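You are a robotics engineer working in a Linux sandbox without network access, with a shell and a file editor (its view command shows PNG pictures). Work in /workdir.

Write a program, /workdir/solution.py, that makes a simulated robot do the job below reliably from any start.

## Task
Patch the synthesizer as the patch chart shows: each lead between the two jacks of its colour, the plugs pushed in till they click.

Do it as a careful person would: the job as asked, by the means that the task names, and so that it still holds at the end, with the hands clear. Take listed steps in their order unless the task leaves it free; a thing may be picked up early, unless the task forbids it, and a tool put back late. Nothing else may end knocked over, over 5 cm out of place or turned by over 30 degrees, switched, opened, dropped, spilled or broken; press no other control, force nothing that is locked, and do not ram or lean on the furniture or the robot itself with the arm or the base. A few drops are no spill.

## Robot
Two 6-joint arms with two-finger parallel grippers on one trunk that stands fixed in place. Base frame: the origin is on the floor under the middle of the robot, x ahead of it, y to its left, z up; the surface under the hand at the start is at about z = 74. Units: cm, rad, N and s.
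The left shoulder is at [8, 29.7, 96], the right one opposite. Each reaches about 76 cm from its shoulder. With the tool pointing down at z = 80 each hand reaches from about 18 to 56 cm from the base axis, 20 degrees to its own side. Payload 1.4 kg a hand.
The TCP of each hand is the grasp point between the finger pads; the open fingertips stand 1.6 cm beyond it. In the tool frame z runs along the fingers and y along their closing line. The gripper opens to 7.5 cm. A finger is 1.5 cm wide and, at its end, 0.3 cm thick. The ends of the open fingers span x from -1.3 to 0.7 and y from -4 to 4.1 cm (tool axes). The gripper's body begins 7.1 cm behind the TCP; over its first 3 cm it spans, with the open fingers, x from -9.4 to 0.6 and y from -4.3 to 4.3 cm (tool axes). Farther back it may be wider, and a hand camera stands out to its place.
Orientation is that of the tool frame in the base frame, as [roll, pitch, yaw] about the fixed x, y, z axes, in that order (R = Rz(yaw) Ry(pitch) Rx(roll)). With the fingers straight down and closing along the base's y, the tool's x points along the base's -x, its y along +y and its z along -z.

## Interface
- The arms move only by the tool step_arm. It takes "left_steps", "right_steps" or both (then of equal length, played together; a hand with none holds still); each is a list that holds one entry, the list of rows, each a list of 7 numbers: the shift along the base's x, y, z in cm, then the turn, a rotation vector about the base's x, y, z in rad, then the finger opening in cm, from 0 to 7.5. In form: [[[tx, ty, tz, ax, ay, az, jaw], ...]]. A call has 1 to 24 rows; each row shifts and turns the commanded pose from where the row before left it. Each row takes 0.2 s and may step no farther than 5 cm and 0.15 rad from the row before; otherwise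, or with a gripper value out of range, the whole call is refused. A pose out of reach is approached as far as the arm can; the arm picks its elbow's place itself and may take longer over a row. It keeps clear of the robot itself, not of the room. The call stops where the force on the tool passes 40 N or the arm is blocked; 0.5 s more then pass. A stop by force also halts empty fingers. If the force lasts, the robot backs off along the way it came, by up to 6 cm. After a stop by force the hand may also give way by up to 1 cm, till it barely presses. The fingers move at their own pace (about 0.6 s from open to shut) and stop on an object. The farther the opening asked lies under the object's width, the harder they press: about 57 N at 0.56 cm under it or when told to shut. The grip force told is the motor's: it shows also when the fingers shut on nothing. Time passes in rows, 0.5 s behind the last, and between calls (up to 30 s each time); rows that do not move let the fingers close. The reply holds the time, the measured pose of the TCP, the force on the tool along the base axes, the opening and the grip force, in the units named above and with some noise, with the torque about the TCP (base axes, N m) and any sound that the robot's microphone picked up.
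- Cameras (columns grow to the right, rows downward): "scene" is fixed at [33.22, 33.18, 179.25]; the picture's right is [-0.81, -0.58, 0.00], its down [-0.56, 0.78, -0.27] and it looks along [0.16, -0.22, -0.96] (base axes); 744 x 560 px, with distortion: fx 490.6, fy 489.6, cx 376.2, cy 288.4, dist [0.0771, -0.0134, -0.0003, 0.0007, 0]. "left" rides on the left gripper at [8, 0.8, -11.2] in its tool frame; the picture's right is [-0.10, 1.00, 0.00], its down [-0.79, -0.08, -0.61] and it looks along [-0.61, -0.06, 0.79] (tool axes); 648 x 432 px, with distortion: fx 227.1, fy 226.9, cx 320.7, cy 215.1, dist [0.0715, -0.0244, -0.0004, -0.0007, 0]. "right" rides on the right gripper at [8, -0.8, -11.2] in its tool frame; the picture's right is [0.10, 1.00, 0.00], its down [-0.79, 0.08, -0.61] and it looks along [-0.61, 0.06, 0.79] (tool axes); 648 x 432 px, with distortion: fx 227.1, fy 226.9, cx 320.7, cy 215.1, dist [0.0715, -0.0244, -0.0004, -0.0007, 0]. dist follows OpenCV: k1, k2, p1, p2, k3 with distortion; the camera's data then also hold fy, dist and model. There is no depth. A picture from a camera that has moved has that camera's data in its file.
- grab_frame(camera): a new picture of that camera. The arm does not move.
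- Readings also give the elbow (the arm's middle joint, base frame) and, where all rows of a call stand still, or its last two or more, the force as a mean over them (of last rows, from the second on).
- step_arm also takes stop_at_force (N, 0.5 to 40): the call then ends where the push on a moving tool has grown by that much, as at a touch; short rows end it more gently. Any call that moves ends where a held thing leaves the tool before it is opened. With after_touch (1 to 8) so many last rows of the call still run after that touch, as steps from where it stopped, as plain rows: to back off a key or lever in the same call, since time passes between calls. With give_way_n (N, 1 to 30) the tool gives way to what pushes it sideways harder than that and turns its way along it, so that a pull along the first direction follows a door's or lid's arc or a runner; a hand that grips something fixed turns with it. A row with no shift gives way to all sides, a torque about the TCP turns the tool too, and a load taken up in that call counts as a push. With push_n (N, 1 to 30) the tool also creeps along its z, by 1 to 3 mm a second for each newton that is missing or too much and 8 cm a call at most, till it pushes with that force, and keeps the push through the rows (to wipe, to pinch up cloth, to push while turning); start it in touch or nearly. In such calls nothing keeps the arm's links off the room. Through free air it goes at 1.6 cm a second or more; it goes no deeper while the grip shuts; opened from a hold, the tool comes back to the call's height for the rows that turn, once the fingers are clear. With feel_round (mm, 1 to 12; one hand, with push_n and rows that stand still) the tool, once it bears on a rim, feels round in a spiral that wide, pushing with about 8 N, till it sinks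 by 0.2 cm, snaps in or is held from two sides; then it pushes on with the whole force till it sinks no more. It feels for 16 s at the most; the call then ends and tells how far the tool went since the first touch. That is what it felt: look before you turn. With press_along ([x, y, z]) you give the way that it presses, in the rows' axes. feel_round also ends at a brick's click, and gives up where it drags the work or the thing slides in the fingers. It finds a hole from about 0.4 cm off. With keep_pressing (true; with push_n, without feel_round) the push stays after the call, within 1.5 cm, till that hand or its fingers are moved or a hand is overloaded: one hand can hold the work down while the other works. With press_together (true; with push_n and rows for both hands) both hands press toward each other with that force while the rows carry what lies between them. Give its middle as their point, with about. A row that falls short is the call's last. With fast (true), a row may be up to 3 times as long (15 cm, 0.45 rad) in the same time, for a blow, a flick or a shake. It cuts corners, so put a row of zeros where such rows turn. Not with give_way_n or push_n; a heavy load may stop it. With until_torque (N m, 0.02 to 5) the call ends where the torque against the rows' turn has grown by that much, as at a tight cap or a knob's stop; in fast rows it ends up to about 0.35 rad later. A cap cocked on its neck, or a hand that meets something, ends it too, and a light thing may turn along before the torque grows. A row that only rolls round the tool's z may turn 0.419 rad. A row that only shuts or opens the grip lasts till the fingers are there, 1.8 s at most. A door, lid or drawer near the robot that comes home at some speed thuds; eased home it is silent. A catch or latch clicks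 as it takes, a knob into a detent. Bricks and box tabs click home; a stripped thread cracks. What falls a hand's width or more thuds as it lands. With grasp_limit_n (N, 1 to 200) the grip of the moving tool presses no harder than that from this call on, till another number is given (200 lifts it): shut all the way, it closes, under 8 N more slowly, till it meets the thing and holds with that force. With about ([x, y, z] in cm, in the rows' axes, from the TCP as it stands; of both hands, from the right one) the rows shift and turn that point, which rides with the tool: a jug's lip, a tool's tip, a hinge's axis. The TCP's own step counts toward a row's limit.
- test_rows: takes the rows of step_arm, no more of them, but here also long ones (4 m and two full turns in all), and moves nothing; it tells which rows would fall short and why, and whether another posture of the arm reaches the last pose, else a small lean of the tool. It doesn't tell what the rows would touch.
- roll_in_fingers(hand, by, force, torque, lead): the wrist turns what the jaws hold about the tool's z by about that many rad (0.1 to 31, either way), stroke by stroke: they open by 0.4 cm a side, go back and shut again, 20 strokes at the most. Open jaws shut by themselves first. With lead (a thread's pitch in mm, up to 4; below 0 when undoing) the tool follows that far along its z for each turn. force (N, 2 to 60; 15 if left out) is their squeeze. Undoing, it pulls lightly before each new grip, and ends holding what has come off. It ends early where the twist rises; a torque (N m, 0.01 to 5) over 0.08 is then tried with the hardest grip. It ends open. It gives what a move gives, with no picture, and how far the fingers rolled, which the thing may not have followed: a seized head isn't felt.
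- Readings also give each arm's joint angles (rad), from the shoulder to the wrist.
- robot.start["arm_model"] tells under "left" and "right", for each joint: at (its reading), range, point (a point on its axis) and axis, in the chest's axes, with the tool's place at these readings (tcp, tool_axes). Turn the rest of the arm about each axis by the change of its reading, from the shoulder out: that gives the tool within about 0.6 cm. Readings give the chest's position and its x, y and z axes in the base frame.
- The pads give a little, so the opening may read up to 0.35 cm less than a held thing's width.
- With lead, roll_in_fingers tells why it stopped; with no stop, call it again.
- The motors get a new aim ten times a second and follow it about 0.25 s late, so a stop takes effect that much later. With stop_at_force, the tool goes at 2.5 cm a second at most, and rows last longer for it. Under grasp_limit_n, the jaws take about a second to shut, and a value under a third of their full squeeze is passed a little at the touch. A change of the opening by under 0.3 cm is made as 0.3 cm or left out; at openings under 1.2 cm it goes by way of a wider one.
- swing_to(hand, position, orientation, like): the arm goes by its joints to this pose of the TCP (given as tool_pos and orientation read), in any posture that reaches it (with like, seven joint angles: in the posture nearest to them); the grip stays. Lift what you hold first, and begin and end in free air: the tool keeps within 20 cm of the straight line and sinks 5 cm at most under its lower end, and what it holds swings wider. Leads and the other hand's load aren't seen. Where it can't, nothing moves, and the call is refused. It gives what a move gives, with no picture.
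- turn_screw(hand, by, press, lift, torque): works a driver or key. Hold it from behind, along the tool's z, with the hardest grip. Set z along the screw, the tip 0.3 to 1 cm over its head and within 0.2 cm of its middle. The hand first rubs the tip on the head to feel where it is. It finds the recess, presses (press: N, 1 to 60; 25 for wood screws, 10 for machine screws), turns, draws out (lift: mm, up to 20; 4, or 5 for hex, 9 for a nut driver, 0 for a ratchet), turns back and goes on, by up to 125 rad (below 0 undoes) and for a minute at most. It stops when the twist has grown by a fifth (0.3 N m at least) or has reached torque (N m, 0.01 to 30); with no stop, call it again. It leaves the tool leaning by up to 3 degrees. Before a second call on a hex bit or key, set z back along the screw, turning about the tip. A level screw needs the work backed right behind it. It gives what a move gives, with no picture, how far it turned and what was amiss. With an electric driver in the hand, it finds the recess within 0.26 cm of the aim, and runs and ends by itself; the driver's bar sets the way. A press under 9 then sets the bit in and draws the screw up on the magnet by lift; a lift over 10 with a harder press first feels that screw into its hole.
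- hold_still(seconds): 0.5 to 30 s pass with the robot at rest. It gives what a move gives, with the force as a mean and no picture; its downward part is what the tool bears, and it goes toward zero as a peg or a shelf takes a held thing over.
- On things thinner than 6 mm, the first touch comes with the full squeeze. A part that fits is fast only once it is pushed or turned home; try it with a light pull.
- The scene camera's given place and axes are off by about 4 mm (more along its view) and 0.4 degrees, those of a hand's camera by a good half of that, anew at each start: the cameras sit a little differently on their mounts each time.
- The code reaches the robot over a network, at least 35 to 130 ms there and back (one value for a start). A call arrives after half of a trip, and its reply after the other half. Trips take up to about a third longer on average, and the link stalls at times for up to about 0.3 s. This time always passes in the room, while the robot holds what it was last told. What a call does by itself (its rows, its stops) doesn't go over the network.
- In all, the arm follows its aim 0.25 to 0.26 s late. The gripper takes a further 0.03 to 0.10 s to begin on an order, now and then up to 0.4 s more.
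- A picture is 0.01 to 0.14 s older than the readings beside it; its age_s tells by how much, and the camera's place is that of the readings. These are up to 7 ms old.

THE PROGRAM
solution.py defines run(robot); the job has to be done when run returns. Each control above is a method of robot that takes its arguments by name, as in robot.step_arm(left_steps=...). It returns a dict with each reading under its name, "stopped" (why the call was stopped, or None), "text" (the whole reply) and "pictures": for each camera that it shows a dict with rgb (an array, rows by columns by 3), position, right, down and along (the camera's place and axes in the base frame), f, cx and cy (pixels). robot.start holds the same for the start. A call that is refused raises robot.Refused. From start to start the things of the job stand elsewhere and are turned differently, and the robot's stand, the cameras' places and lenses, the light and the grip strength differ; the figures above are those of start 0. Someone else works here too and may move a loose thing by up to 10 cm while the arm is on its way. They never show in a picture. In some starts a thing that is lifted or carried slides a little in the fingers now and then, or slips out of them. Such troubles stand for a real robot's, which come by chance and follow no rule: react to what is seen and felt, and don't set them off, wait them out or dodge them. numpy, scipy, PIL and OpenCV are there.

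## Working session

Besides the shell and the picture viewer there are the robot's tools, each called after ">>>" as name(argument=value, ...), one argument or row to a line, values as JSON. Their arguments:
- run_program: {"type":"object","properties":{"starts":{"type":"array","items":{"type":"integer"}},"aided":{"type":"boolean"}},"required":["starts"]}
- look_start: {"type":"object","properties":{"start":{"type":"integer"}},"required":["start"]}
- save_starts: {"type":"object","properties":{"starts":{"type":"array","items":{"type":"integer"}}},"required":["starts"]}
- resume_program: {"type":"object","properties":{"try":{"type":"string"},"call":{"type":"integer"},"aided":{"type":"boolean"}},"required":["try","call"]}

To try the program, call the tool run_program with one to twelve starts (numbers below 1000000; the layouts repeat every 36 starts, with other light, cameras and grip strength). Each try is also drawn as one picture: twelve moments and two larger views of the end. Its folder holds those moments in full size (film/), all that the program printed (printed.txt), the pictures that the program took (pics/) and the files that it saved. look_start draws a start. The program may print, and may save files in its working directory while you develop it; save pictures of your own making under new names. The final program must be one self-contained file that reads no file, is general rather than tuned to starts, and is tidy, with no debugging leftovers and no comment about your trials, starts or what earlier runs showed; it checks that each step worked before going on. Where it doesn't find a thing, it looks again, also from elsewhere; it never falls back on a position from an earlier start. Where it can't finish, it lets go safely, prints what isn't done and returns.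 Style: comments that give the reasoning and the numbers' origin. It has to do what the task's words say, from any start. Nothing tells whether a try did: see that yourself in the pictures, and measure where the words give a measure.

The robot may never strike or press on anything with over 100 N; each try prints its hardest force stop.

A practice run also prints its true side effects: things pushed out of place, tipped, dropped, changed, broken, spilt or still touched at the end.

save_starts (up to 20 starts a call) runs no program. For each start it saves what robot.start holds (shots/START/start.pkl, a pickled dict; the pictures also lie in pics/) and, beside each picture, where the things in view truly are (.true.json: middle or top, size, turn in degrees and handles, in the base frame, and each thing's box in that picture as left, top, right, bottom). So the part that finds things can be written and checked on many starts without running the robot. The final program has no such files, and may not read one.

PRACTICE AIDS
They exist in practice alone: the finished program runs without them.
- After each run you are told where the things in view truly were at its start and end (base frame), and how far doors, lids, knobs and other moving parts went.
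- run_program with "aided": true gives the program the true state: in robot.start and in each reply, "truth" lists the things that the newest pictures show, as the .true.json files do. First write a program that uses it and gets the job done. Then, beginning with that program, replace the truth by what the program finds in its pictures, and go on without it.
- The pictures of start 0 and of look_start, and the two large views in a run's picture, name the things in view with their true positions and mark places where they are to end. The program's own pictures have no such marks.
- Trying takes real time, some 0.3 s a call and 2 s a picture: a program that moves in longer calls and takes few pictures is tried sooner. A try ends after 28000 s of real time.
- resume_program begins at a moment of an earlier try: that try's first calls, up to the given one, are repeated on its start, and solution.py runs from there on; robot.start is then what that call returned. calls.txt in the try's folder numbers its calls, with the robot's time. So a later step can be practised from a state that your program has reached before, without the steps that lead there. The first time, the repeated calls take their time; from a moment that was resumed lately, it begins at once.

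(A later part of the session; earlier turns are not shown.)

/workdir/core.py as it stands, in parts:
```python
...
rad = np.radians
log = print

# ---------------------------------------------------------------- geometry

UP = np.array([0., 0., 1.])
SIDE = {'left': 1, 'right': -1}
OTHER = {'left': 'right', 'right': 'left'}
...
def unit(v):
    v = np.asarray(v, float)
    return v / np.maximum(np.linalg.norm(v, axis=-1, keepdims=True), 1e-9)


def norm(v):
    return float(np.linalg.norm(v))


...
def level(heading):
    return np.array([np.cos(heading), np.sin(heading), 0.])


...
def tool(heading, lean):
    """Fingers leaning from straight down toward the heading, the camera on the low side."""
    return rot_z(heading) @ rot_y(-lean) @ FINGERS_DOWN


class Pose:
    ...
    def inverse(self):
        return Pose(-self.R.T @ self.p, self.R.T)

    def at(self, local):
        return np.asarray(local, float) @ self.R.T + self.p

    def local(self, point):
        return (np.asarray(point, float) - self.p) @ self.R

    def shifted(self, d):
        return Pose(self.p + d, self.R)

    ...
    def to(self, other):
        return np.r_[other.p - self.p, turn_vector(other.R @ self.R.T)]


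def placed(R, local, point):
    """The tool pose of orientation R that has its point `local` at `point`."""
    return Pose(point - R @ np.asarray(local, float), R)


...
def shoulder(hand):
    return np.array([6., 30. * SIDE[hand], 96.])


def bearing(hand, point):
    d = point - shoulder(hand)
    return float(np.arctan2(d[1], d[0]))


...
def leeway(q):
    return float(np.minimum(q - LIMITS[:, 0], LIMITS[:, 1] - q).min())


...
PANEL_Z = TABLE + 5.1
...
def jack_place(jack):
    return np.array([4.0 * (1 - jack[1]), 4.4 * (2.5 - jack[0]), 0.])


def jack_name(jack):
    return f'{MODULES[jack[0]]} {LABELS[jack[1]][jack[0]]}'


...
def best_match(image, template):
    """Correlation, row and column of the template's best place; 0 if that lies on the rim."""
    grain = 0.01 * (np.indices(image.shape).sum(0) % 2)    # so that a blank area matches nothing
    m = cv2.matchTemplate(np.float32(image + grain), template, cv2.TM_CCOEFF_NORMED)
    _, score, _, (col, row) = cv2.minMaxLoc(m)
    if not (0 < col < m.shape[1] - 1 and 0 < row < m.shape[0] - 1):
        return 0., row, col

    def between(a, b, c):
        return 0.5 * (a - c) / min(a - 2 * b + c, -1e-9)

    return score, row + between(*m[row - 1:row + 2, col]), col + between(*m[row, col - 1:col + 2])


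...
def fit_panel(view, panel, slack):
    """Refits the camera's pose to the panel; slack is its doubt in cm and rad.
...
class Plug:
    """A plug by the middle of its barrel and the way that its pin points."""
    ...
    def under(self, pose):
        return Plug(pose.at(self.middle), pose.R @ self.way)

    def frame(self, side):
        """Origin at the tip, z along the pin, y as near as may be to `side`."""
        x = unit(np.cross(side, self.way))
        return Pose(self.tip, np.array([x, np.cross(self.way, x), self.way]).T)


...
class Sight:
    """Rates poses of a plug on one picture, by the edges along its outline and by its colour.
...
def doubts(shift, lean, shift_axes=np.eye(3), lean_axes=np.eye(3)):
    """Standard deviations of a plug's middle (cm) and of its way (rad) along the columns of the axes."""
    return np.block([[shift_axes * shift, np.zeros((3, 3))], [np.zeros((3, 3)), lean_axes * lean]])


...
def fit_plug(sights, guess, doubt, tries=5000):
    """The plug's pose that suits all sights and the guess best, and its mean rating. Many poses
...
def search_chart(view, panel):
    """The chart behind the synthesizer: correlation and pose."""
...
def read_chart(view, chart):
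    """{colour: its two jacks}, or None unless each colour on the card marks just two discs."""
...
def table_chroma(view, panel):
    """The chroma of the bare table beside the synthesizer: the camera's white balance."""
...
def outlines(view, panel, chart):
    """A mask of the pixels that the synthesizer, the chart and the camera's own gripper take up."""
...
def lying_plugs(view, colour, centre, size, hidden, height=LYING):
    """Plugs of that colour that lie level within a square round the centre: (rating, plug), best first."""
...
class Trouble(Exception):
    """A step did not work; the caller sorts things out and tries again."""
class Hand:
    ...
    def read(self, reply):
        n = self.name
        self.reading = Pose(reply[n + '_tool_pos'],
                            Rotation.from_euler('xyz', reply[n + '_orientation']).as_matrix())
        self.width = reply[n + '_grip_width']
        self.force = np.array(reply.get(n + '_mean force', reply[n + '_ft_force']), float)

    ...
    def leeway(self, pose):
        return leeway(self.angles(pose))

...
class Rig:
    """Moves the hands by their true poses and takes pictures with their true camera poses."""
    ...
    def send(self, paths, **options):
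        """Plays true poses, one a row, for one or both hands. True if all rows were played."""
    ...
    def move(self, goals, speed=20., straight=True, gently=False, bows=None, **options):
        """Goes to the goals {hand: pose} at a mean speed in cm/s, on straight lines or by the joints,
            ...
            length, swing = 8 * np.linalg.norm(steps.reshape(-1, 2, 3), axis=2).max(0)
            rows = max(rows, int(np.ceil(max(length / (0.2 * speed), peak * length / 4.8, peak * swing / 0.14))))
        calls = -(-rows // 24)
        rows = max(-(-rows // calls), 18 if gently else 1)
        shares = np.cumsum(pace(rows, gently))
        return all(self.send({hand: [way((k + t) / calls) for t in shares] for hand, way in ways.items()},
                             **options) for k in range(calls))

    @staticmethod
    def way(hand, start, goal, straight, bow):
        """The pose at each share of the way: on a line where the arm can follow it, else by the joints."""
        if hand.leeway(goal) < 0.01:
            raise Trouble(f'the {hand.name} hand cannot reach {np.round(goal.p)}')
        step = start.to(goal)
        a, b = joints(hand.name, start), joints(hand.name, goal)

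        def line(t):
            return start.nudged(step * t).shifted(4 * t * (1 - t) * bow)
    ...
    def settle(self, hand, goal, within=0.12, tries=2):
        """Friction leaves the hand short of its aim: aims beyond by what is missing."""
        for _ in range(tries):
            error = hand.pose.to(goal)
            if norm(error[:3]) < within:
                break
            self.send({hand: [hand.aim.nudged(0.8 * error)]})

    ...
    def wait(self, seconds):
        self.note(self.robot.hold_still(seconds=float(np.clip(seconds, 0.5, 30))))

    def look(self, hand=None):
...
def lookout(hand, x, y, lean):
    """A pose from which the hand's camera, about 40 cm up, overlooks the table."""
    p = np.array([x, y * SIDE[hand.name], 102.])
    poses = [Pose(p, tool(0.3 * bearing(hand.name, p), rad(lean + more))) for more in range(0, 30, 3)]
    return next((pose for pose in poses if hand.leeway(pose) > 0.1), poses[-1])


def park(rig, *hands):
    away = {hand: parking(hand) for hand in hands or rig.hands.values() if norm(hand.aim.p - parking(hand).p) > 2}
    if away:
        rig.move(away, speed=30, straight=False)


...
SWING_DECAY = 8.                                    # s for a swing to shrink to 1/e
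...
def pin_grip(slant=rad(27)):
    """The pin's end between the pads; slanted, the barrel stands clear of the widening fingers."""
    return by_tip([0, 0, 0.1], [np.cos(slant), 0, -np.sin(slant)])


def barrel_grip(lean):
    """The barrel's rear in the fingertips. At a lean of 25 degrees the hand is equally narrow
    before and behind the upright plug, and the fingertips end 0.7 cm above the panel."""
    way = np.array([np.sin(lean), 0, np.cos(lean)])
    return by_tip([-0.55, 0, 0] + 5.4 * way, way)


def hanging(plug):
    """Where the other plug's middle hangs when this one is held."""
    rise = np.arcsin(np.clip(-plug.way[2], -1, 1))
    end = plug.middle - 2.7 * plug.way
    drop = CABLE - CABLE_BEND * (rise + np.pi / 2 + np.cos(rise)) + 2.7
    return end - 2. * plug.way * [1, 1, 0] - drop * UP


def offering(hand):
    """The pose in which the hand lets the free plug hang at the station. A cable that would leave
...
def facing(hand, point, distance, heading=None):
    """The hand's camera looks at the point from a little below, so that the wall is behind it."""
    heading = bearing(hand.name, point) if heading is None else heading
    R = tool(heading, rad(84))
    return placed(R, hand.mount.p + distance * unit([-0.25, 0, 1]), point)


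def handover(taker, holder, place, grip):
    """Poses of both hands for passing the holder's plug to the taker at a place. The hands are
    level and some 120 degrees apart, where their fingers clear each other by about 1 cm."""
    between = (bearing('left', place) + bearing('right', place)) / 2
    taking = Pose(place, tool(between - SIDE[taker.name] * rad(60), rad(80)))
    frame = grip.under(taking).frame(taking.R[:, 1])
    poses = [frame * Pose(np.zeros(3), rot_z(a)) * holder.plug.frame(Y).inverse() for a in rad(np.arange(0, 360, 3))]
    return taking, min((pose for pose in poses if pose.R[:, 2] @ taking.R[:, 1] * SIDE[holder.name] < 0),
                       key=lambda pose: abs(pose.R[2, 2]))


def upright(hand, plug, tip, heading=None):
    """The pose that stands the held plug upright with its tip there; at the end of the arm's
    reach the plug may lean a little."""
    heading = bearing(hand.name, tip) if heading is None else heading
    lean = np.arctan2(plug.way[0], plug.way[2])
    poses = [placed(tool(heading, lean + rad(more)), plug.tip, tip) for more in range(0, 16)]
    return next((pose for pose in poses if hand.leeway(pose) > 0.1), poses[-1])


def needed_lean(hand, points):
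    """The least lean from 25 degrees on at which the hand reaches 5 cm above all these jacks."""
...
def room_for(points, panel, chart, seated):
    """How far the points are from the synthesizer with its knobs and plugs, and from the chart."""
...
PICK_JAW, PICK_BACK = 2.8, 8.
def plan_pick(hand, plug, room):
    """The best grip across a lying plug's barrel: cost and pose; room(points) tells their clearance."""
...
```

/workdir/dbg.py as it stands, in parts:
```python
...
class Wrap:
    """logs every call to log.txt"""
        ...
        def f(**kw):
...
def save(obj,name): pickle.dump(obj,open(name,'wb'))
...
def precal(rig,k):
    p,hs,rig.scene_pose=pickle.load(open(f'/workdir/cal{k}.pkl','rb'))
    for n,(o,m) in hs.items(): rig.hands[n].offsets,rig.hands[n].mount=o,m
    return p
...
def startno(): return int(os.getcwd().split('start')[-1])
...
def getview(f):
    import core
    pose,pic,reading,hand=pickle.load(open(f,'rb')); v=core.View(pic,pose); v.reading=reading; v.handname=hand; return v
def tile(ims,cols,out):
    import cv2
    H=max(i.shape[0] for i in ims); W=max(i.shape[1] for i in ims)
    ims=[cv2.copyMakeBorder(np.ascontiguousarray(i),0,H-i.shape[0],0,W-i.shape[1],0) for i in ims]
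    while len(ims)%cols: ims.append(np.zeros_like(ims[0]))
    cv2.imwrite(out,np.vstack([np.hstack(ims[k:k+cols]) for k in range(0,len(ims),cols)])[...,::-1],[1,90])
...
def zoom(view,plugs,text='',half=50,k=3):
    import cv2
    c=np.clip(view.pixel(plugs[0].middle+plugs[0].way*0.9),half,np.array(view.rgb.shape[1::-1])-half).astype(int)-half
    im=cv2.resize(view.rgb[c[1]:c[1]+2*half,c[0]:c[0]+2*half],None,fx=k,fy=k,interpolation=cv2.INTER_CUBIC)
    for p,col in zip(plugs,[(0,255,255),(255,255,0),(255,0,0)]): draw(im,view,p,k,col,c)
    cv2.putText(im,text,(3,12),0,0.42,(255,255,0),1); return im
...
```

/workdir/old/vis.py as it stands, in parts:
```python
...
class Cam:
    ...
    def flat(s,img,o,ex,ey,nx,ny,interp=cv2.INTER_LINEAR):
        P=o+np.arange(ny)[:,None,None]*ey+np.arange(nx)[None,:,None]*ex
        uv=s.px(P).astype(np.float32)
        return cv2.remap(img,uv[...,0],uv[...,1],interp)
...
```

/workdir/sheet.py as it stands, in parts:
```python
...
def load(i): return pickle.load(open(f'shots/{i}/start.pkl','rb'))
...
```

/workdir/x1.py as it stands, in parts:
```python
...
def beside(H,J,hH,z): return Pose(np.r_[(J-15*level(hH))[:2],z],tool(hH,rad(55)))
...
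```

```bash
cd /workdir && python3 - <<'E'
s=open('src/g_plan.py').read()
s=s.replace('''def upright(hand''','''def beside(hand, point, height):
    """Where a hand waits with the second plug: clear of the other hand, within the cable's length."""
    p = np.r_[(point + 15 * unit(SIDE[hand.name] * Y - level(bearing(hand.name, point))))[:2], height]
    lean = np.clip(2 * norm((p - shoulder(hand.name))[:2]) - 20, 25, 55)
    return Pose(p, tool(bearing(hand.name, p), rad(lean)))


def upright(hand''')
s=s.replace("def hanging(plug):",'''def flat(plug):
    """A plug in the tool frame as the shut pads must hold it: midway between them."""
    return Plug(plug.middle * (1 - Y), plug.way * (1 - Y))


def hanging(plug):''')
open('src/g_plan.py','w').write(s)
s=open('src/e_rig.py').read()
s=s.replace('''    @staticmethod
    def way(''','''    def go(self, goals, **options):
        if not self.move(goals, **options):
            raise Trouble(f'a move fell short ({self.stopped or "out of reach"})')

    @staticmethod
    def way(''')
open('src/e_rig.py','w').write(s)
E
cat > src/h_job.py <<'E'


# ---------------------------------------------------------------- the job

ON_BARREL, ON_PIN = (1.05, 1.5), (0.25, 0.7)    # openings read with a barrel or a pin in the fingers
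SURE = 0.88                                     # plugs rate 0.95 or more, look-alikes less than this


def between(value, limits):
    return limits[0] < value < limits[1]


class Job:
    def __init__(self, rig):
        self.rig = rig
        self.hands = list(rig.hands.values())
        self.panel = self.chart = None
        self.patch = {}     # colour: its two jacks
        self.seated = {}    # jack: the colour of the plug that has clicked into it
        self.searches = 0

    def other(self, hand):
        return self.rig.hands[OTHER[hand.name]]

    def spot(self, jack):
        return self.panel.at(jack_place(jack))

    def lean_for(self, hand, colour):
        return needed_lean(hand, [self.spot(jack) for jack in self.patch[colour]])

    def inserters(self, colour):
        """The hands that reach both jacks without leaning far, else the one that leans less."""
        leans = {hand: self.lean_for(hand, colour) for hand in self.hands}
        return [hand for hand in self.hands if leans[hand] <= max(rad(33), min(leans.values()))]

    def release(self, hand, jaw):
        self.rig.grip(hand, jaw)
        hand.plug = hand.hold = None

    def back_off(self, hand, distance):
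        self.rig.go({hand: hand.aim.shifted(-distance * hand.aim.R[:, 2])}, speed=12)

    # ------------------------------------------------------------ the chart

    def read_patch(self):
        for x, z, lean in ((-2, 28, 45), (-6, 30, 50), (2, 26, 55)):
            for hand in sorted(self.hands, key=lambda hand: -SIDE[hand.name] * self.panel.p[1]):
                pose = Pose(self.panel.p + [x, 0, z], tool(0, rad(lean)))
                if hand.leeway(pose) < 0.05:
                    continue
                self.rig.move({hand: pose}, speed=30, straight=False)
                view = self.rig.look(hand)
                park(self.rig)
                score, self.chart = search_chart(view, self.panel)
                patch = read_chart(view, self.chart) if score > 0.4 else None
                if patch:
                    return patch
        raise Trouble('the chart cannot be read')

    # ------------------------------------------------------------ picking a lead up

    def lying(self, view, colour, centre, size):
        found = lying_plugs(view, colour, centre, size, outlines(view, self.panel, self.chart))
        log('lying', colour, [(round(r, 2), p.middle) for r, p in found[:4]])
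        return [plug for rating, plug in found if rating > SURE]

    def best_pick(self, plugs, hands, preferred):
        def room(points):
            return room_for(points, self.panel, self.chart, self.seated)

        plans = [(*plan_pick(hand, plug, room), hand, plug) for hand in hands for plug in plugs]
        plans = [plan for plan in plans if plan[1]]
        return min(plans, key=lambda plan: plan[0] + 1.5 * (plan[2] not in preferred))[1:] if plans else None

    def search_lead(self, colour):
        """A plan for picking the lead up, from the scene camera or else from the hands' cameras."""
        stands = [None] + [(hand, *at) for at in ((32, 24, 0), (42, 24, 18), (36, 6, 5)) for hand in self.hands]
        for k in range(len(stands)):
            stand = stands[(k + self.searches) % len(stands)]
            park(self.rig, *[hand for hand in self.hands if not stand or hand is not stand[0]])
            if stand:
                self.rig.go({stand[0]: lookout(*stand)}, speed=30, straight=False)
            plugs = self.lying(self.rig.look(stand and stand[0]), colour, np.array([46, self.panel.p[1]]), 90)
            plan = self.best_pick(plugs, self.hands, self.inserters(colour))
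            if plan:
                self.searches += k + 1    # should this come to nothing, the next search begins elsewhere
                return plan
        raise Trouble('no plug is to be seen within reach')

    def pick(self, colour):
        """Takes a plug off the table, across its barrel, and lifts the lead clear."""
        rig = self.rig
        pose, hand, plug = self.search_lead(colour)
        park(rig, self.other(hand))
        hand.jaw = PICK_JAW
        above = pose.shifted(-PICK_BACK * pose.R[:, 2])
        rig.go({hand: above}, straight=False, bows={hand: 12 * UP})
        for _ in range(4):
            plugs = self.lying(rig.look(hand), colour, plug.middle, 28)
            same = [seen for seen in plugs if norm(seen.middle - plug.middle) < 2]
            plan = self.best_pick(same, [hand], []) or self.best_pick(plugs, [hand], [])
            if not plan:
                raise Trouble('the plug is not where it was seen')
            pose, _, plug = plan
            change, above = above.to(pose.shifted(-PICK_BACK * pose.R[:, 2])), pose.shifted(-PICK_BACK * pose.R[:, 2])
            if norm(change[:3]) < 2.5 and norm(change[3:]) < 0.45:
                break
            rig.go({hand: above}, speed=12)
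        near = pose.shifted(-2.5 * pose.R[:, 2])
        rig.go({hand: near}, speed=10)
        rig.settle(hand, near, 0.2)
        rig.go({hand: hand.aim.shifted(pose.p - hand.pose.p)}, speed=4)
        rig.grip(hand, 0)
        log('picked', hand.width, hand.pose.local(plug.middle))
        if not between(hand.width, ON_BARREL):
            self.release(hand, PICK_JAW)
            raise Trouble('the fingers missed the barrel')
        hand.plug, hand.hold = flat(plug.under(hand.pose.inverse())), 'across'
        self.back_off(hand, 5)
        # Straight up till the free plug is above the patched cables.
        heading = bearing(hand.name, plug.middle)
        out = np.clip(norm((plug.middle - shoulder(hand.name))[:2]), 36, 58)
        rig.go({hand: Pose(shoulder(hand.name) + out * level(heading) + 34 * UP, tool(heading, rad(95)))},
               speed=12, gently=True)

    # ------------------------------------------------------------ regripping in the air

    def watch(self, hand, colour, guess, doubt, count):
        """A hanging plug's mean pose over a swing and how far it swings, or None."""
        views = []
        for _ in range(count):
            views.append(self.rig.look(hand))
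            time.sleep(0.8 / count)
        fits = [fit_plug([Sight(view, colour, guess.middle)], guess, doubt) for view in views]
        log('watch', [(round(r, 2), p.middle, p.way) for p, r in fits])
        trace(views, fits, guess)
        plugs = [plug for plug, rating in fits if rating > 0.7]
        if len(plugs) < count:
            return None
        mean = Plug(np.mean([plug.middle for plug in plugs], 0), np.mean([plug.way for plug in plugs], 0))
        return mean, max(norm((plug.tip - mean.tip)[:2]) for plug in plugs)

    def catch(self, holder, colour):
        """The other hand catches the plug that hangs from the holder, by its pin."""
        rig, hand = self.rig, self.other(holder)
        pose = offering(holder)
        expected = Plug(hanging(holder.plug.under(pose)), -UP)
        heading = bearing(hand.name, expected.middle)
        hand.jaw = 5
        rig.go({holder: pose, hand: facing(hand, expected.middle, 24)}, speed=15, gently=True)
        for aside in (0, 0, 0.3, -0.3):
            if aside:
                rig.go({hand: facing(hand, expected.middle, 24, heading + aside)})
            rig.wait(5)
            seen = self.watch(hand, colour, expected, doubts([2.5, 2.5, 1.5], [0.2, 0.2, 0]), 2)
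            if seen:
                break
        else:
            raise Trouble('the hanging plug is not to be seen')
        plug, swing = seen
        R = tool(heading, rad(115))
        for _ in range(5):
            rig.go({hand: placed(R, pin_grip().tip, plug.tip - (5.5 + min(swing, 3)) * level(heading))}, speed=10)
            seen = self.watch(hand, colour, plug, doubts([1.5, 1.5, 0.15], [0.1, 0.1, 0]), 3)
            if not seen:
                raise Trouble('the hanging plug was lost from sight')
            plug, swing = seen
            log('swing', swing)
            rig.wait(SWING_DECAY * np.log(max(swing / 0.25, 1)))
            if swing < 0.7:
                break
        pose = placed(R, pin_grip().tip, plug.tip)
        rig.go({hand: pose}, speed=6)
        rig.settle(hand, pose, 0.2)
        rig.grip(hand, 0)
        log('caught', hand.width)
        if not between(hand.width, ON_PIN):
            self.release(hand, 5)
            raise Trouble('the fingers missed the pin')
        hand.plug, hand.hold = flat(plug.under(hand.pose.inverse())), 'pin'

    def passing_place(self, taker, colour):
        """High up, where the free plug hangs clear, or above the plug that is in its jack."""
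        for jack in self.patch[colour]:
            if jack in self.seated:
                return np.array([max(self.spot(jack)[0], 39), self.spot(jack)[1], PANEL_Z + 21])
        return np.array([41, 3 * SIDE[taker.name], 125.])

    def let_go(self, hand, colour):
        """Lowers the hand's plug to where it will hang from the other hand, and lets it go there."""
        holder = self.other(hand)
        grip = barrel_grip(self.lean_for(hand, colour))
        giving = handover(hand, holder, self.passing_place(hand, colour), grip)[1]
        spot = hanging(holder.plug.under(giving)) + 4 * UP
        heading = bearing(hand.name, spot)
        self.rig.go({holder: giving, hand: placed(tool(heading, rad(75)), hand.plug.middle, spot - level(heading))},
                    speed=15, gently=True, bows={hand: -13 * level(heading)})
        self.release(hand, 4)
        self.rig.go({hand: hand.aim.shifted(-9 * level(heading) + 2 * UP)})

    def take(self, hand, colour):
        """Takes the plug that the other hand holds by the pin: by its barrel, from behind."""
        rig, holder = self.rig, self.other(hand)
        grip = barrel_grip(self.lean_for(hand, colour))
        pose, giving = handover(hand, holder, self.passing_place(hand, colour), grip)
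        side = pose.R[:, 1]
        hand.jaw = 3.4
        rig.go({hand: pose.shifted(-13 * pose.R @ grip.way)})
        rig.go({holder: giving}, speed=12)
        for back, share in ((5, 1), (0, 0.6)):
            view, guess, axes = rig.look(hand), holder.plug.under(holder.pose), holder.pose.R
            plug, rating = fit_plug([Sight(view, colour, guess.middle, (1.8, 8))], guess,
                                    doubts(np.array([0.6, 0.3, 0.6]) * share, np.array([0.15, 0.03, 0.15]) * share, axes, axes))
            log('in holder', round(rating, 2), holder.pose.local(plug.middle), holder.plug.middle, plug.way @ axes, holder.plug.way)
            trace([view], [(plug, rating)], guess)
            if rating < 0.6:
                raise Trouble('the offered plug is not to be seen')
            holder.plug = plug.under(holder.pose.inverse())
            pose = plug.frame(side) * grip.frame(Y).inverse()
            rig.go({hand: pose.shifted(-back * plug.way)}, speed=10 if back else 5)
        rig.settle(hand, pose, 0.12)
        held = flat(plug.under(hand.pose.inverse()))
        rig.grip(hand, 0)
        log('taken', hand.width, held.tip, held.way, grip.tip)
        if not between(hand.width, ON_BARREL):
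            self.release(hand, 3.4)
            raise Trouble('the fingers missed the barrel')
        hand.plug, hand.hold = held, 'barrel'
        self.release(holder, 3)
        self.back_off(holder, 8)
        self.inspect(hand, colour, rig.look(hand), rig.look(holder))

    def inspect(self, hand, colour, *views):
        """Refits the plug in the fingers, which hide the rear of its barrel."""
        guess, axes = hand.plug.under(hand.pose), hand.pose.R
        plug, rating = fit_plug([Sight(view, colour, guess.middle, (0, 3.8)) for view in views], guess,
                                doubts([0.3, 0.1, 0.3], [0.08, 0.02, 0.08], axes, axes), 2000)
        trace(views, [(plug, rating)] * len(views), guess)
        log('in hand', round(rating, 2), hand.pose.local(plug.tip), hand.plug.tip, plug.way @ axes, hand.plug.way)
        if rating > 0.6:
            hand.plug = plug.under(hand.pose.inverse())

    # ------------------------------------------------------------ plugging in

    def drift(self, hand, view):
        """How far the held plug's tip truly lies from where the arm puts it, by the jacks in view."""
        seen = fit_panel(view, self.panel, (0.5, 0.02))
        if seen is None:
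            log('no panel')
            return np.zeros(3)
        drift = (seen[0].pose * hand.mount.inverse()).at(hand.plug.tip) - view.tool.at(hand.plug.tip)
        log('drift', len(seen[1]), drift)
        return drift

    def insert(self, hand, colour):
        rig, helper = self.rig, self.other(hand)
        jack = max((jack for jack in self.patch[colour] if jack not in self.seated),
                   key=lambda jack: norm(self.spot(jack) - shoulder(hand.name)))
        spot, heading = self.spot(jack), bearing(hand.name, self.spot(jack))
        if helper.hold:
            rig.go({hand: Pose(spot + 45 * UP - 4 * level(heading), tool(heading, rad(80))), helper: beside(helper, spot, 113)})
            rig.go({hand: placed(tool(heading, rad(50)), hand.plug.tip, spot + 17 * UP), helper: beside(helper, spot, 103)})
            rig.go({hand: upright(hand, hand.plug, spot + 6 * UP), helper: beside(helper, spot, 98)}, speed=12)
        else:
            park(rig, helper)
            rig.go({hand: upright(hand, hand.plug, spot + 12 * UP)}, speed=12)
            rig.go({hand: upright(hand, hand.plug, spot + 6 * UP)}, speed=12)
        for _ in range(4):
            rig.go({hand: upright(hand, hand.plug, spot + 2.5 * UP)}, speed=6)
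            view = rig.look(hand)
            self.inspect(hand, colour, view)
            aim = spot - self.drift(hand, view)
            pose = upright(hand, hand.plug, aim + 0.6 * UP)
            rig.go({hand: pose}, speed=4)
            rig.settle(hand, pose, 0.15)
            log('before push', hand.pose.at(hand.plug.tip) - aim)
            rig.send({hand: [hand.aim] * 2}, push_n=15, feel_round=5, press_along=[0, 0, -1])
            log('pushed', hand.pose.at(hand.plug.tip) - aim, rig.heard)
            if 'snap' in rig.heard:
                self.seated[jack] = colour
                self.release(hand, 2.8)
                rig.go({hand: hand.aim.shifted(7 * UP)}, speed=10)
                return
            rig.go({hand: hand.aim.shifted(3 * UP)}, speed=6)
        raise Trouble(f'the plug does not click into {jack_name(jack)}')

    # ------------------------------------------------------------ one lead

    def step(self, colour):
        """Does what comes next for this lead, going by what the hands hold."""
        holds = {hand.hold: hand for hand in self.hands}
        busy = [hand for hand in self.hands if hand.hold]
        first_in = any(jack in self.seated for jack in self.patch[colour])
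        inserters = self.inserters(colour)
        if not busy:
            self.pick(colour)
        elif 'barrel' in holds and (first_in or 'pin' in holds):
            self.insert(holds['barrel'], colour)
        elif len(busy) == 2:
            self.let_go(holds.get('across') or inserters[0], colour)
        elif 'pin' in holds and (first_in or holds[None] in inserters):
            self.take(holds[None], colour)
        else:
            self.catch(busy[0], colour)
E
python3 - <<'E'
s=open('/workdir/src/a_geom.py').read()
s=s.replace("log = print\n","log = print\ntrace = lambda *a: None\n")
open('/workdir/src/a_geom.py','w').write(s)
s=open('/workdir/src/b_panel.py').read()
s=s.replace("def between(a, b, c):","def vertex(a, b, c):").replace("row + between(*m","row + vertex(*m").replace("col + between(*m","col + vertex(*m")
open('/workdir/src/b_panel.py','w').write(s)
s=open('/workdir/src/g_plan.py').read()
s=s.replace("between = (bearing(","ahead = (bearing(").replace("tool(between - SIDE","tool(ahead - SIDE")
open('/workdir/src/g_plan.py','w').write(s)
E
./build.sh
cat >> dbg.py <<'E'
ZOOMS=[]
def hook(robot):
    import core
    def trace(views,fits,guess):
        for v,(p,r) in zip(views,fits):
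            ZOOMS.append(zoom(v,[p],f'#{robot.n} {v.hand.name[0] if v.hand else "s"} {r:.2f}',45,2.5))
            os.makedirs('z',exist_ok=True); import cv2; cv2.imwrite(f'z/{robot.n:04d}_{len(ZOOMS):03d}.jpg',ZOOMS[-1][...,::-1])
    core.trace=trace
def dump(job,robot,name):
    r=job.rig.robot; job.rig.robot=None
    os.makedirs('st',exist_ok=True); save((robot.n,job),f'st/{robot.n}.pkl'); job.rig.robot=r; print('STATE',name,robot.n,[(h.name,h.hold) for h in job.hands],'t',robot.t,'real',round(time.time()-T0))
def undump(robot,f):
    n,job=pickle.load(open(f,'rb')); job.rig.robot=robot; robot.n=n; return job
T0=time.time()
def quick(robot,k):
    import core
    rig=core.Rig(robot); job=core.Job(rig); job.panel=precal(rig,k); job.chart=pickle.load(open(f'/workdir/data/{k}_chartpose.pkl','rb'))
    job.patch=dict(red=[(0,0),(1,2)],yellow=[(0,1),(3,0)],green=[(0,2),(2,2)],blue=[(1,1),(4,1)],pink=[(1,0),(2,0)],purple=[(2,1),(4,0)],orange=[(3,1),(5,2)],white=[(5,0),(4,2)])
    for n in rig.grey: rig.grey[n]=core.table_chroma(getview(f'/workdir/data/{k}_{n if n=="scene" else n+"0"}.view'),job.panel)
    return job
E
cat > solution.py <<'E'
import sys; sys.path.insert(0,'/workdir')
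from dbg import *
from core import *
def run(robot):
    k=startno(); robot=Wrap(robot); hook(robot); job=quick(robot,k)
    for c in ['pink']:
        while not all(j in job.seated for j in job.patch[c]):
            dump(job,robot,c); job.step(c)
    job.rig.look(); park(job.rig); job.rig.look()
E
```

```text
(no output)
```

>>> run_program(
  starts=[0],
)

```text
start 0: the program crashed; ended at 129 s after 65 calls; force stops 0; side effects: patch pink plug a is still touched; patch pink plug b is still touched; patch pink lead is still touched; picture: runs/020_start0/film.png
truly, at the start (base frame, cm): red patch lead middle [48.6, -35.2, 74.3]; red plug middle [45.8, -26.0, 74.7], turned -27.0 degrees; red plug middle [49.9, -25.7, 74.7], turned -56.0 degrees; yellow patch lead middle [42.4, 32.2, 74.3]; yellow plug middle [38.0, 23.0, 74.7], turned -39.0 degrees; yellow plug middle [42.0, 22.0, 74.7], turned -95.0 degrees; green patch lead middle [67.8, -30.3, 74.3]; green plug middle [63.2, -21.3, 74.7], turned -14.0 degrees; green plug middle [67.3, -20.2, 74.7], turned -57.0 degrees; blue patch lead middle [27.7, 27.2, 74.3]; blue plug middle [26.3, 17.2, 74.7], turned -74.0 degrees; blue plug middle [30.5, 17.5, 74.7], turned -17.0 degrees; pink patch lead middle [39.9, -32.1, 74.3]; pink plug middle [37.7, -22.1, 74.7], turned -26.0 degrees; pink plug middle [41.9, -22.1, 74.7], turned -30.0 degrees; purple patch lead middle [48.9, 34.4, 74.3]
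truly, at the end (base frame, cm): red patch lead middle [48.6, -35.2, 74.3]; red plug middle [45.8, -26.0, 74.7], turned -46.0 degrees; red plug middle [49.9, -25.7, 74.7], turned -60.0 degrees; yellow patch lead middle [42.4, 32.2, 74.3]; yellow plug middle [38.0, 23.0, 74.7], turned -39.0 degrees; yellow plug middle [42.0, 22.0, 74.7], turned -95.0 degrees; green patch lead middle [67.8, -30.3, 74.3]; green plug middle [63.2, -21.3, 74.7], turned -14.0 degrees; green plug middle [67.3, -20.2, 74.7], turned -57.0 degrees; blue patch lead middle [27.7, 27.2, 74.3]; pink patch lead middle [48.9, 9.8, 92.7]; pink plug middle [52.0, 6.1, 80.8], turned -36.0 degrees; pink plug middle [46.0, 17.6, 99.1], turned -156.0 degrees; purple patch lead middle [48.9, 34.4, 74.3]; purple plug middle [47.3, 24.3, 74.7], turned -22.0 degrees; purple plug middle [51.5, 24.5, 74.7], turned -78.0 degrees
Traceback (most recent call last):
  File "solution.py", line 8, in run
    dump(job,robot,c); job.step(c)
                       ~~~~~~~~^^^
  File "/workdir/core.py", line 1379, in step
    self.insert(holds['barrel'], colour)
    ~~~~~~~~~~~^^^^^^^^^^^^^^^^^^^^^^^^^
  File "/workdir/core.py", line 1365, in insert
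    rig.go({hand: hand.aim.shifted(3 * UP)}, speed=6)
    ~~~~~~^^^^^^^^^^^^^^^^^^^^^^^^^^^^^^^^^^^^^^^^^^^
  File "/workdir/core.py", line 774, in go
    if not self.move(goals, **options):
           ~~~~~~~~~^^^^^^^^^^^^^^^^^^
  File "/workdir/core.py", line 759, in move
    ways = {hand: self.way(hand, hand.aim, goal, straight, (bows or {}).get(hand, np.zeros(3)))
                  ~~~~~~~~^^^^^^^^^^^^^^^^^^^^^^^^^^^^^^^^^^^^^^^^^^^^^^^^^^^^^^^^^^^^^^^^^^^^^
  File "/workdir/core.py", line 781, in way
    raise Trouble(f'the {hand.name} hand cannot reach {np.round(goal.p)}')
core.Trouble: the right hand cannot reach [51.  7. 86.]
```

```bash
cd /workdir && cut -c1-230 runs/020_start0/log.txt | grep -v grab_frame; cat > zs.py <<'E'
import sys,glob,cv2
from dbg import tile
fs=sorted(glob.glob(sys.argv[1]+'/z/*.jpg')); a,b=(int(x) for x in sys.argv[2:4]) if len(sys.argv)>2 else (0,9999)
tile([cv2.imread(f)[...,::-1] for f in fs if a<=int(f.split('/')[-1][:4])<=b][:30],6,'/workdir/v/a.jpg')
E
python3 zs.py runs/020_start0
```

```text
STATE pink 0 [('left', None), ('right', None)] t 0 real 0
  #1 4.2 l:[13.34, 50.81, 100.28] F[1.6, -1.2, -0.9] w7.49 r:[11.83, -50.87, 100.12] F[1.5, -0.4, 1.0] w7.49  
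lying pink [(np.float64(1.06), array([ 40.94, -22.77,  74.7 ])), (np.float64(1.04), array([ 36.76, -22.83,  74.7 ]))]
  #3 9.7 r:[42.08, -23.28, 83.79] F[-0.3, -0.3, 0.6] w2.74  
lying pink [(np.float64(1.04), array([ 40.89, -22.73,  74.7 ])), (np.float64(1.02), array([ 36.69, -22.62,  74.7 ]))]
  #5 11.2 r:[42.1, -23.34, 78.3] F[-3.0, -0.4, 2.3] w2.74  
  #6 12.6 r:[41.94, -23.19, 75.68] F[-0.3, -1.0, 1.2] w2.74  
  #7 13.8 r:[41.95, -23.18, 75.66] F[-0.5, 0.2, 0.9] w1.25  
picked 1.25 [-0.09  0.06  1.01]
  #8 15.0 r:[41.79, -23.17, 80.55] F[0.8, -1.0, -1.1] w1.25  
  #9 19.2 r:[41.64, -22.87, 106.01] F[1.6, 0.9, 0.8] w1.25  
  #10 23.4 r:[41.27, -23.14, 130.71] F[-0.3, 0.7, -2.0] w1.25  
STATE pink 10 [('left', None), ('right', 'across')] t 23.4 real 78
  #11 27.8 l:[24.59, 22.57, 111.23] F[0.3, 1.4, 1.8] w5.02 r:[43.56, -19.23, 137.4] F[-0.7, -0.8, -1.8] w1.25  
  #12 32.2 l:[35.6, -2.8, 121.88] F[0.0, 0.5, -0.2] w5.02 r:[46.18, -15.42, 144.21] F[-1.1, -0.5, -1.8] w1.25  
  #13 37.8 l:[35.6, -2.8, 121.89] F[-0.9, 0.3, -0.5] w5.02 r:[46.17, -15.42, 144.22] F[-0.8, -1.7, -1.9] w1.25 {'seconds': 5.0} 
watch [(1.05, array([ 49.36, -11.53, 118.93]), array([-0.08, -0.02, -1.  ])), (1.05, array([ 49.38, -11.54, 118.93]), array([-0.06, -0.04, -1.  ]))]
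  #16 40.9 l:[44.17, -7.74, 116.05] F[-5.7, 2.7, 0.6] w5.02  
watch [(0.99, array([ 49.17, -11.21, 118.91]), array([-0.07, -0.05, -1.  ])), (0.98, array([ 49.18, -11.22, 118.92]), array([-0.08, -0.05, -1.  ])), (0.98, array([ 49.18, -11.21, 118.92]), array([-0.07, -0.05, -1.  ]))]
swing 0.004639502844603272
  #20 43.2 l:[44.18, -7.74, 116.04] F[-2.7, 1.4, 0.7] w5.02 r:[46.17, -15.43, 144.23] F[-0.2, 0.5, -0.9] w1.25 {'seconds': 0.5} 
  #21 44.8 l:[47.81, -11.4, 116.25] F[-1.9, 1.6, -0.5] w5.02  
  #22 46.0 l:[47.92, -11.44, 116.12] F[-0.3, -0.1, -0.5] w0.49  
caught 0.49
STATE pink 22 [('left', 'pin'), ('right', 'across')] t 46.0 real 165
  #23 50.2 l:[45.18, -5.61, 119.53] F[-0.6, -0.8, -1.4] w0.49 r:[31.73, -18.87, 124.73] F[1.1, -0.9, 1.5] w1.25  
  #24 54.4 l:[42.61, 0.32, 123.3] F[0.1, -0.4, -2.0] w0.49 r:[38.3, -6.75, 105.14] F[-0.3, -0.9, 0.0] w1.25  
  #25 55.6 r:[38.29, -6.76, 105.15] F[-0.8, 0.3, -0.1] w3.95  
  #26 56.8 r:[31.17, -12.05, 107.22] F[0.0, 0.7, 1.3] w3.95  
STATE pink 26 [('left', 'pin'), ('right', None)] t 56.8 real 210
  #27 59.0 r:[36.05, -11.7, 133.73] F[-1.9, 0.5, -5.2] w3.38  
  #28 59.8 l:[42.61, 0.33, 123.34] F[0.2, -1.1, -1.5] w0.49  
in holder 0.91 [-4.08 -0.4   2.26] [-4.01  0.    2.03] [ 0.95 -0.03 -0.3 ] [ 0.9  -0.   -0.44]
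  #30 61.4 r:[38.82, -6.28, 128.92] F[0.2, 0.1, -0.8] w3.38  
in holder 0.89 [-4.32 -0.59  2.27] [-4.08 -0.4   2.26] [ 0.92 -0.04 -0.38] [ 0.95 -0.03 -0.3 ]
  #32 63.2 r:[41.17, -3.65, 125.34] F[2.8, 2.1, 3.6] w3.38  
  #33 64.0 r:[41.14, -3.58, 125.53] F[-2.6, -1.2, -2.6] w3.38  
  #34 65.2 r:[41.21, -3.69, 125.53] F[0.7, 0.1, 1.6] w1.25  
taken 1.25 [2.16 0.   4.7 ] [0.49 0.   0.87] [2.07 0.   4.72]
  #35 66.4 l:[42.55, 0.3, 123.48] F[-1.2, 0.9, -0.3] w3.0  
  #36 67.8 l:[39.44, 7.75, 123.43] F[3.2, -1.7, 3.2] w3.0  
in hand 1.05 [1.59 0.12 5.52] [2.16 0.   4.7 ] [0.43 0.01 0.9 ] [0.49 0.   0.87]
STATE pink 38 [('left', None), ('right', 'barrel')] t 67.8 real 252
  #39 72.4 l:[35.61, -2.87, 122.0] F[-0.4, 0.8, -2.0] w5.02 r:[48.0, -8.94, 143.79] F[-2.8, -1.3, -3.0] w1.25  
  #40 78.0 l:[35.61, -2.88, 122.02] F[-1.2, 2.0, -0.3] w5.02 r:[48.0, -8.94, 143.81] F[-1.1, -1.1, -2.0] w1.25 {'seconds': 5.0} 
watch [(1.11, array([ 44.65, -10.5 , 118.26]), array([ 0.27,  0.25, -0.93])), (1.11, array([ 44.67, -10.51, 118.27]), array([ 0.26,  0.26, -0.93]))]
  #43 80.9 l:[40.98, -5.59, 115.71] F[-3.9, 3.0, 0.2] w5.02  
watch [(1.04, array([ 44.23,  -9.92, 118.2 ]), array([ 0.36,  0.13, -0.92])), (1.05, array([ 44.22,  -9.93, 118.2 ]), array([ 0.37,  0.12, -0.92])), (1.05, array([ 44.22,  -9.94, 118.2 ]), array([ 0.37,  0.13, -0.92]))]
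swing 0.046874083232938527
  #47 83.3 l:[41.01, -5.62, 115.64] F[-0.2, 0.3, 1.0] w5.02 r:[48.0, -8.94, 143.81] F[-0.9, -1.1, -2.4] w1.25 {'seconds': 0.5} 
  #48 84.9 l:[44.87, -9.37, 115.83] F[0.3, -0.5, 0.1] w5.02  
  #49 86.3 l:[44.89, -9.46, 115.74] F[-0.9, 0.1, -0.3] w0.49  
caught 0.49
STATE pink 49 [('left', 'pin'), ('right', 'barrel')] t 86.3 real 307
  #50 89.1 l:[43.57, 18.31, 114.31] F[-4.2, 1.4, 0.6] w0.49 r:[48.33, 4.0, 125.25] F[-4.0, -3.7, -4.7] w1.25  
  #51 91.1 l:[43.55, 18.4, 104.3] F[0.5, -0.7, 1.9] w0.49 r:[49.36, 4.72, 101.97] F[-4.7, -4.0, -2.6] w1.25  
  #52 92.7 l:[43.71, 18.43, 99.29] F[-0.9, -0.2, 1.2] w0.49 r:[51.2, 6.21, 91.37] F[6.2, 4.8, 0.3] w1.25  
  #53 93.9 r:[51.22, 6.33, 87.83] F[-7.1, -5.9, -1.3] w1.25  
in hand 1.09 [1.84 0.   5.33] [1.59 0.12 5.52] [ 0.45 -0.01  0.9 ] [0.43 0.01 0.9 ]
drift 8 [ 0.03 -0.15 -0.03]
  #55 95.3 r:[51.37, 6.81, 86.0] F[-6.5, -5.5, 0.1] w1.25  
  #56 96.1 r:[51.32, 6.71, 85.67] F[6.2, 4.0, 1.0] w1.25  
  #57 96.8 r:[51.18, 6.7, 85.88] F[7.2, 5.4, 0.5] w1.25  
before push [-0.05  0.04  0.58]
  #58 105.1 r:[51.32, 6.57, 83.25] F[5.7, 4.8, 5.3] w1.25 {'push_n': 15, 'feel_round': 5, 'press_along': [0, 0, -1]} {'stopped': 'stopped in row 2 (right hand): it sank and bears again, or is held from two sides; the commanded pos
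pushed [ 0.06 -0.05 -2.04] 
  #59 106.3 r:[51.24, 6.49, 85.83] F[0.0, 0.4, -1.2] w1.25  
  #60 107.3 r:[51.19, 6.47, 87.61] F[-3.0, -2.6, -2.2] w1.25  
in hand 1.08 [1.88 0.05 5.31] [1.84 0.   5.33] [ 0.43 -0.    0.9 ] [ 0.45 -0.01  0.9 ]
drift 8 [ 0.01 -0.14 -0.09]
  #62 108.7 r:[51.4, 6.7, 85.76] F[-8.0, -6.5, -0.7] w1.25  
  #63 109.5 r:[51.29, 6.59, 85.67] F[4.7, 3.6, 1.0] w1.25  
  #64 110.2 r:[51.54, 6.87, 86.17] F[-5.5, -5.2, -1.8] w1.25  
before push [0.17 0.16 0.82]
  #65 129.4 r:[51.7, 7.17, 83.17] F[-3.3, -2.7, 9.5] w1.25 {'push_n': 15, 'feel_round': 5, 'press_along': [0, 0, -1]} {'right hand out of reach, approached as far as the arm can': 'row 2 (row 2: the arm is stretched; short by 0.0 
pushed [ 0.17  0.28 -2.17] 
```

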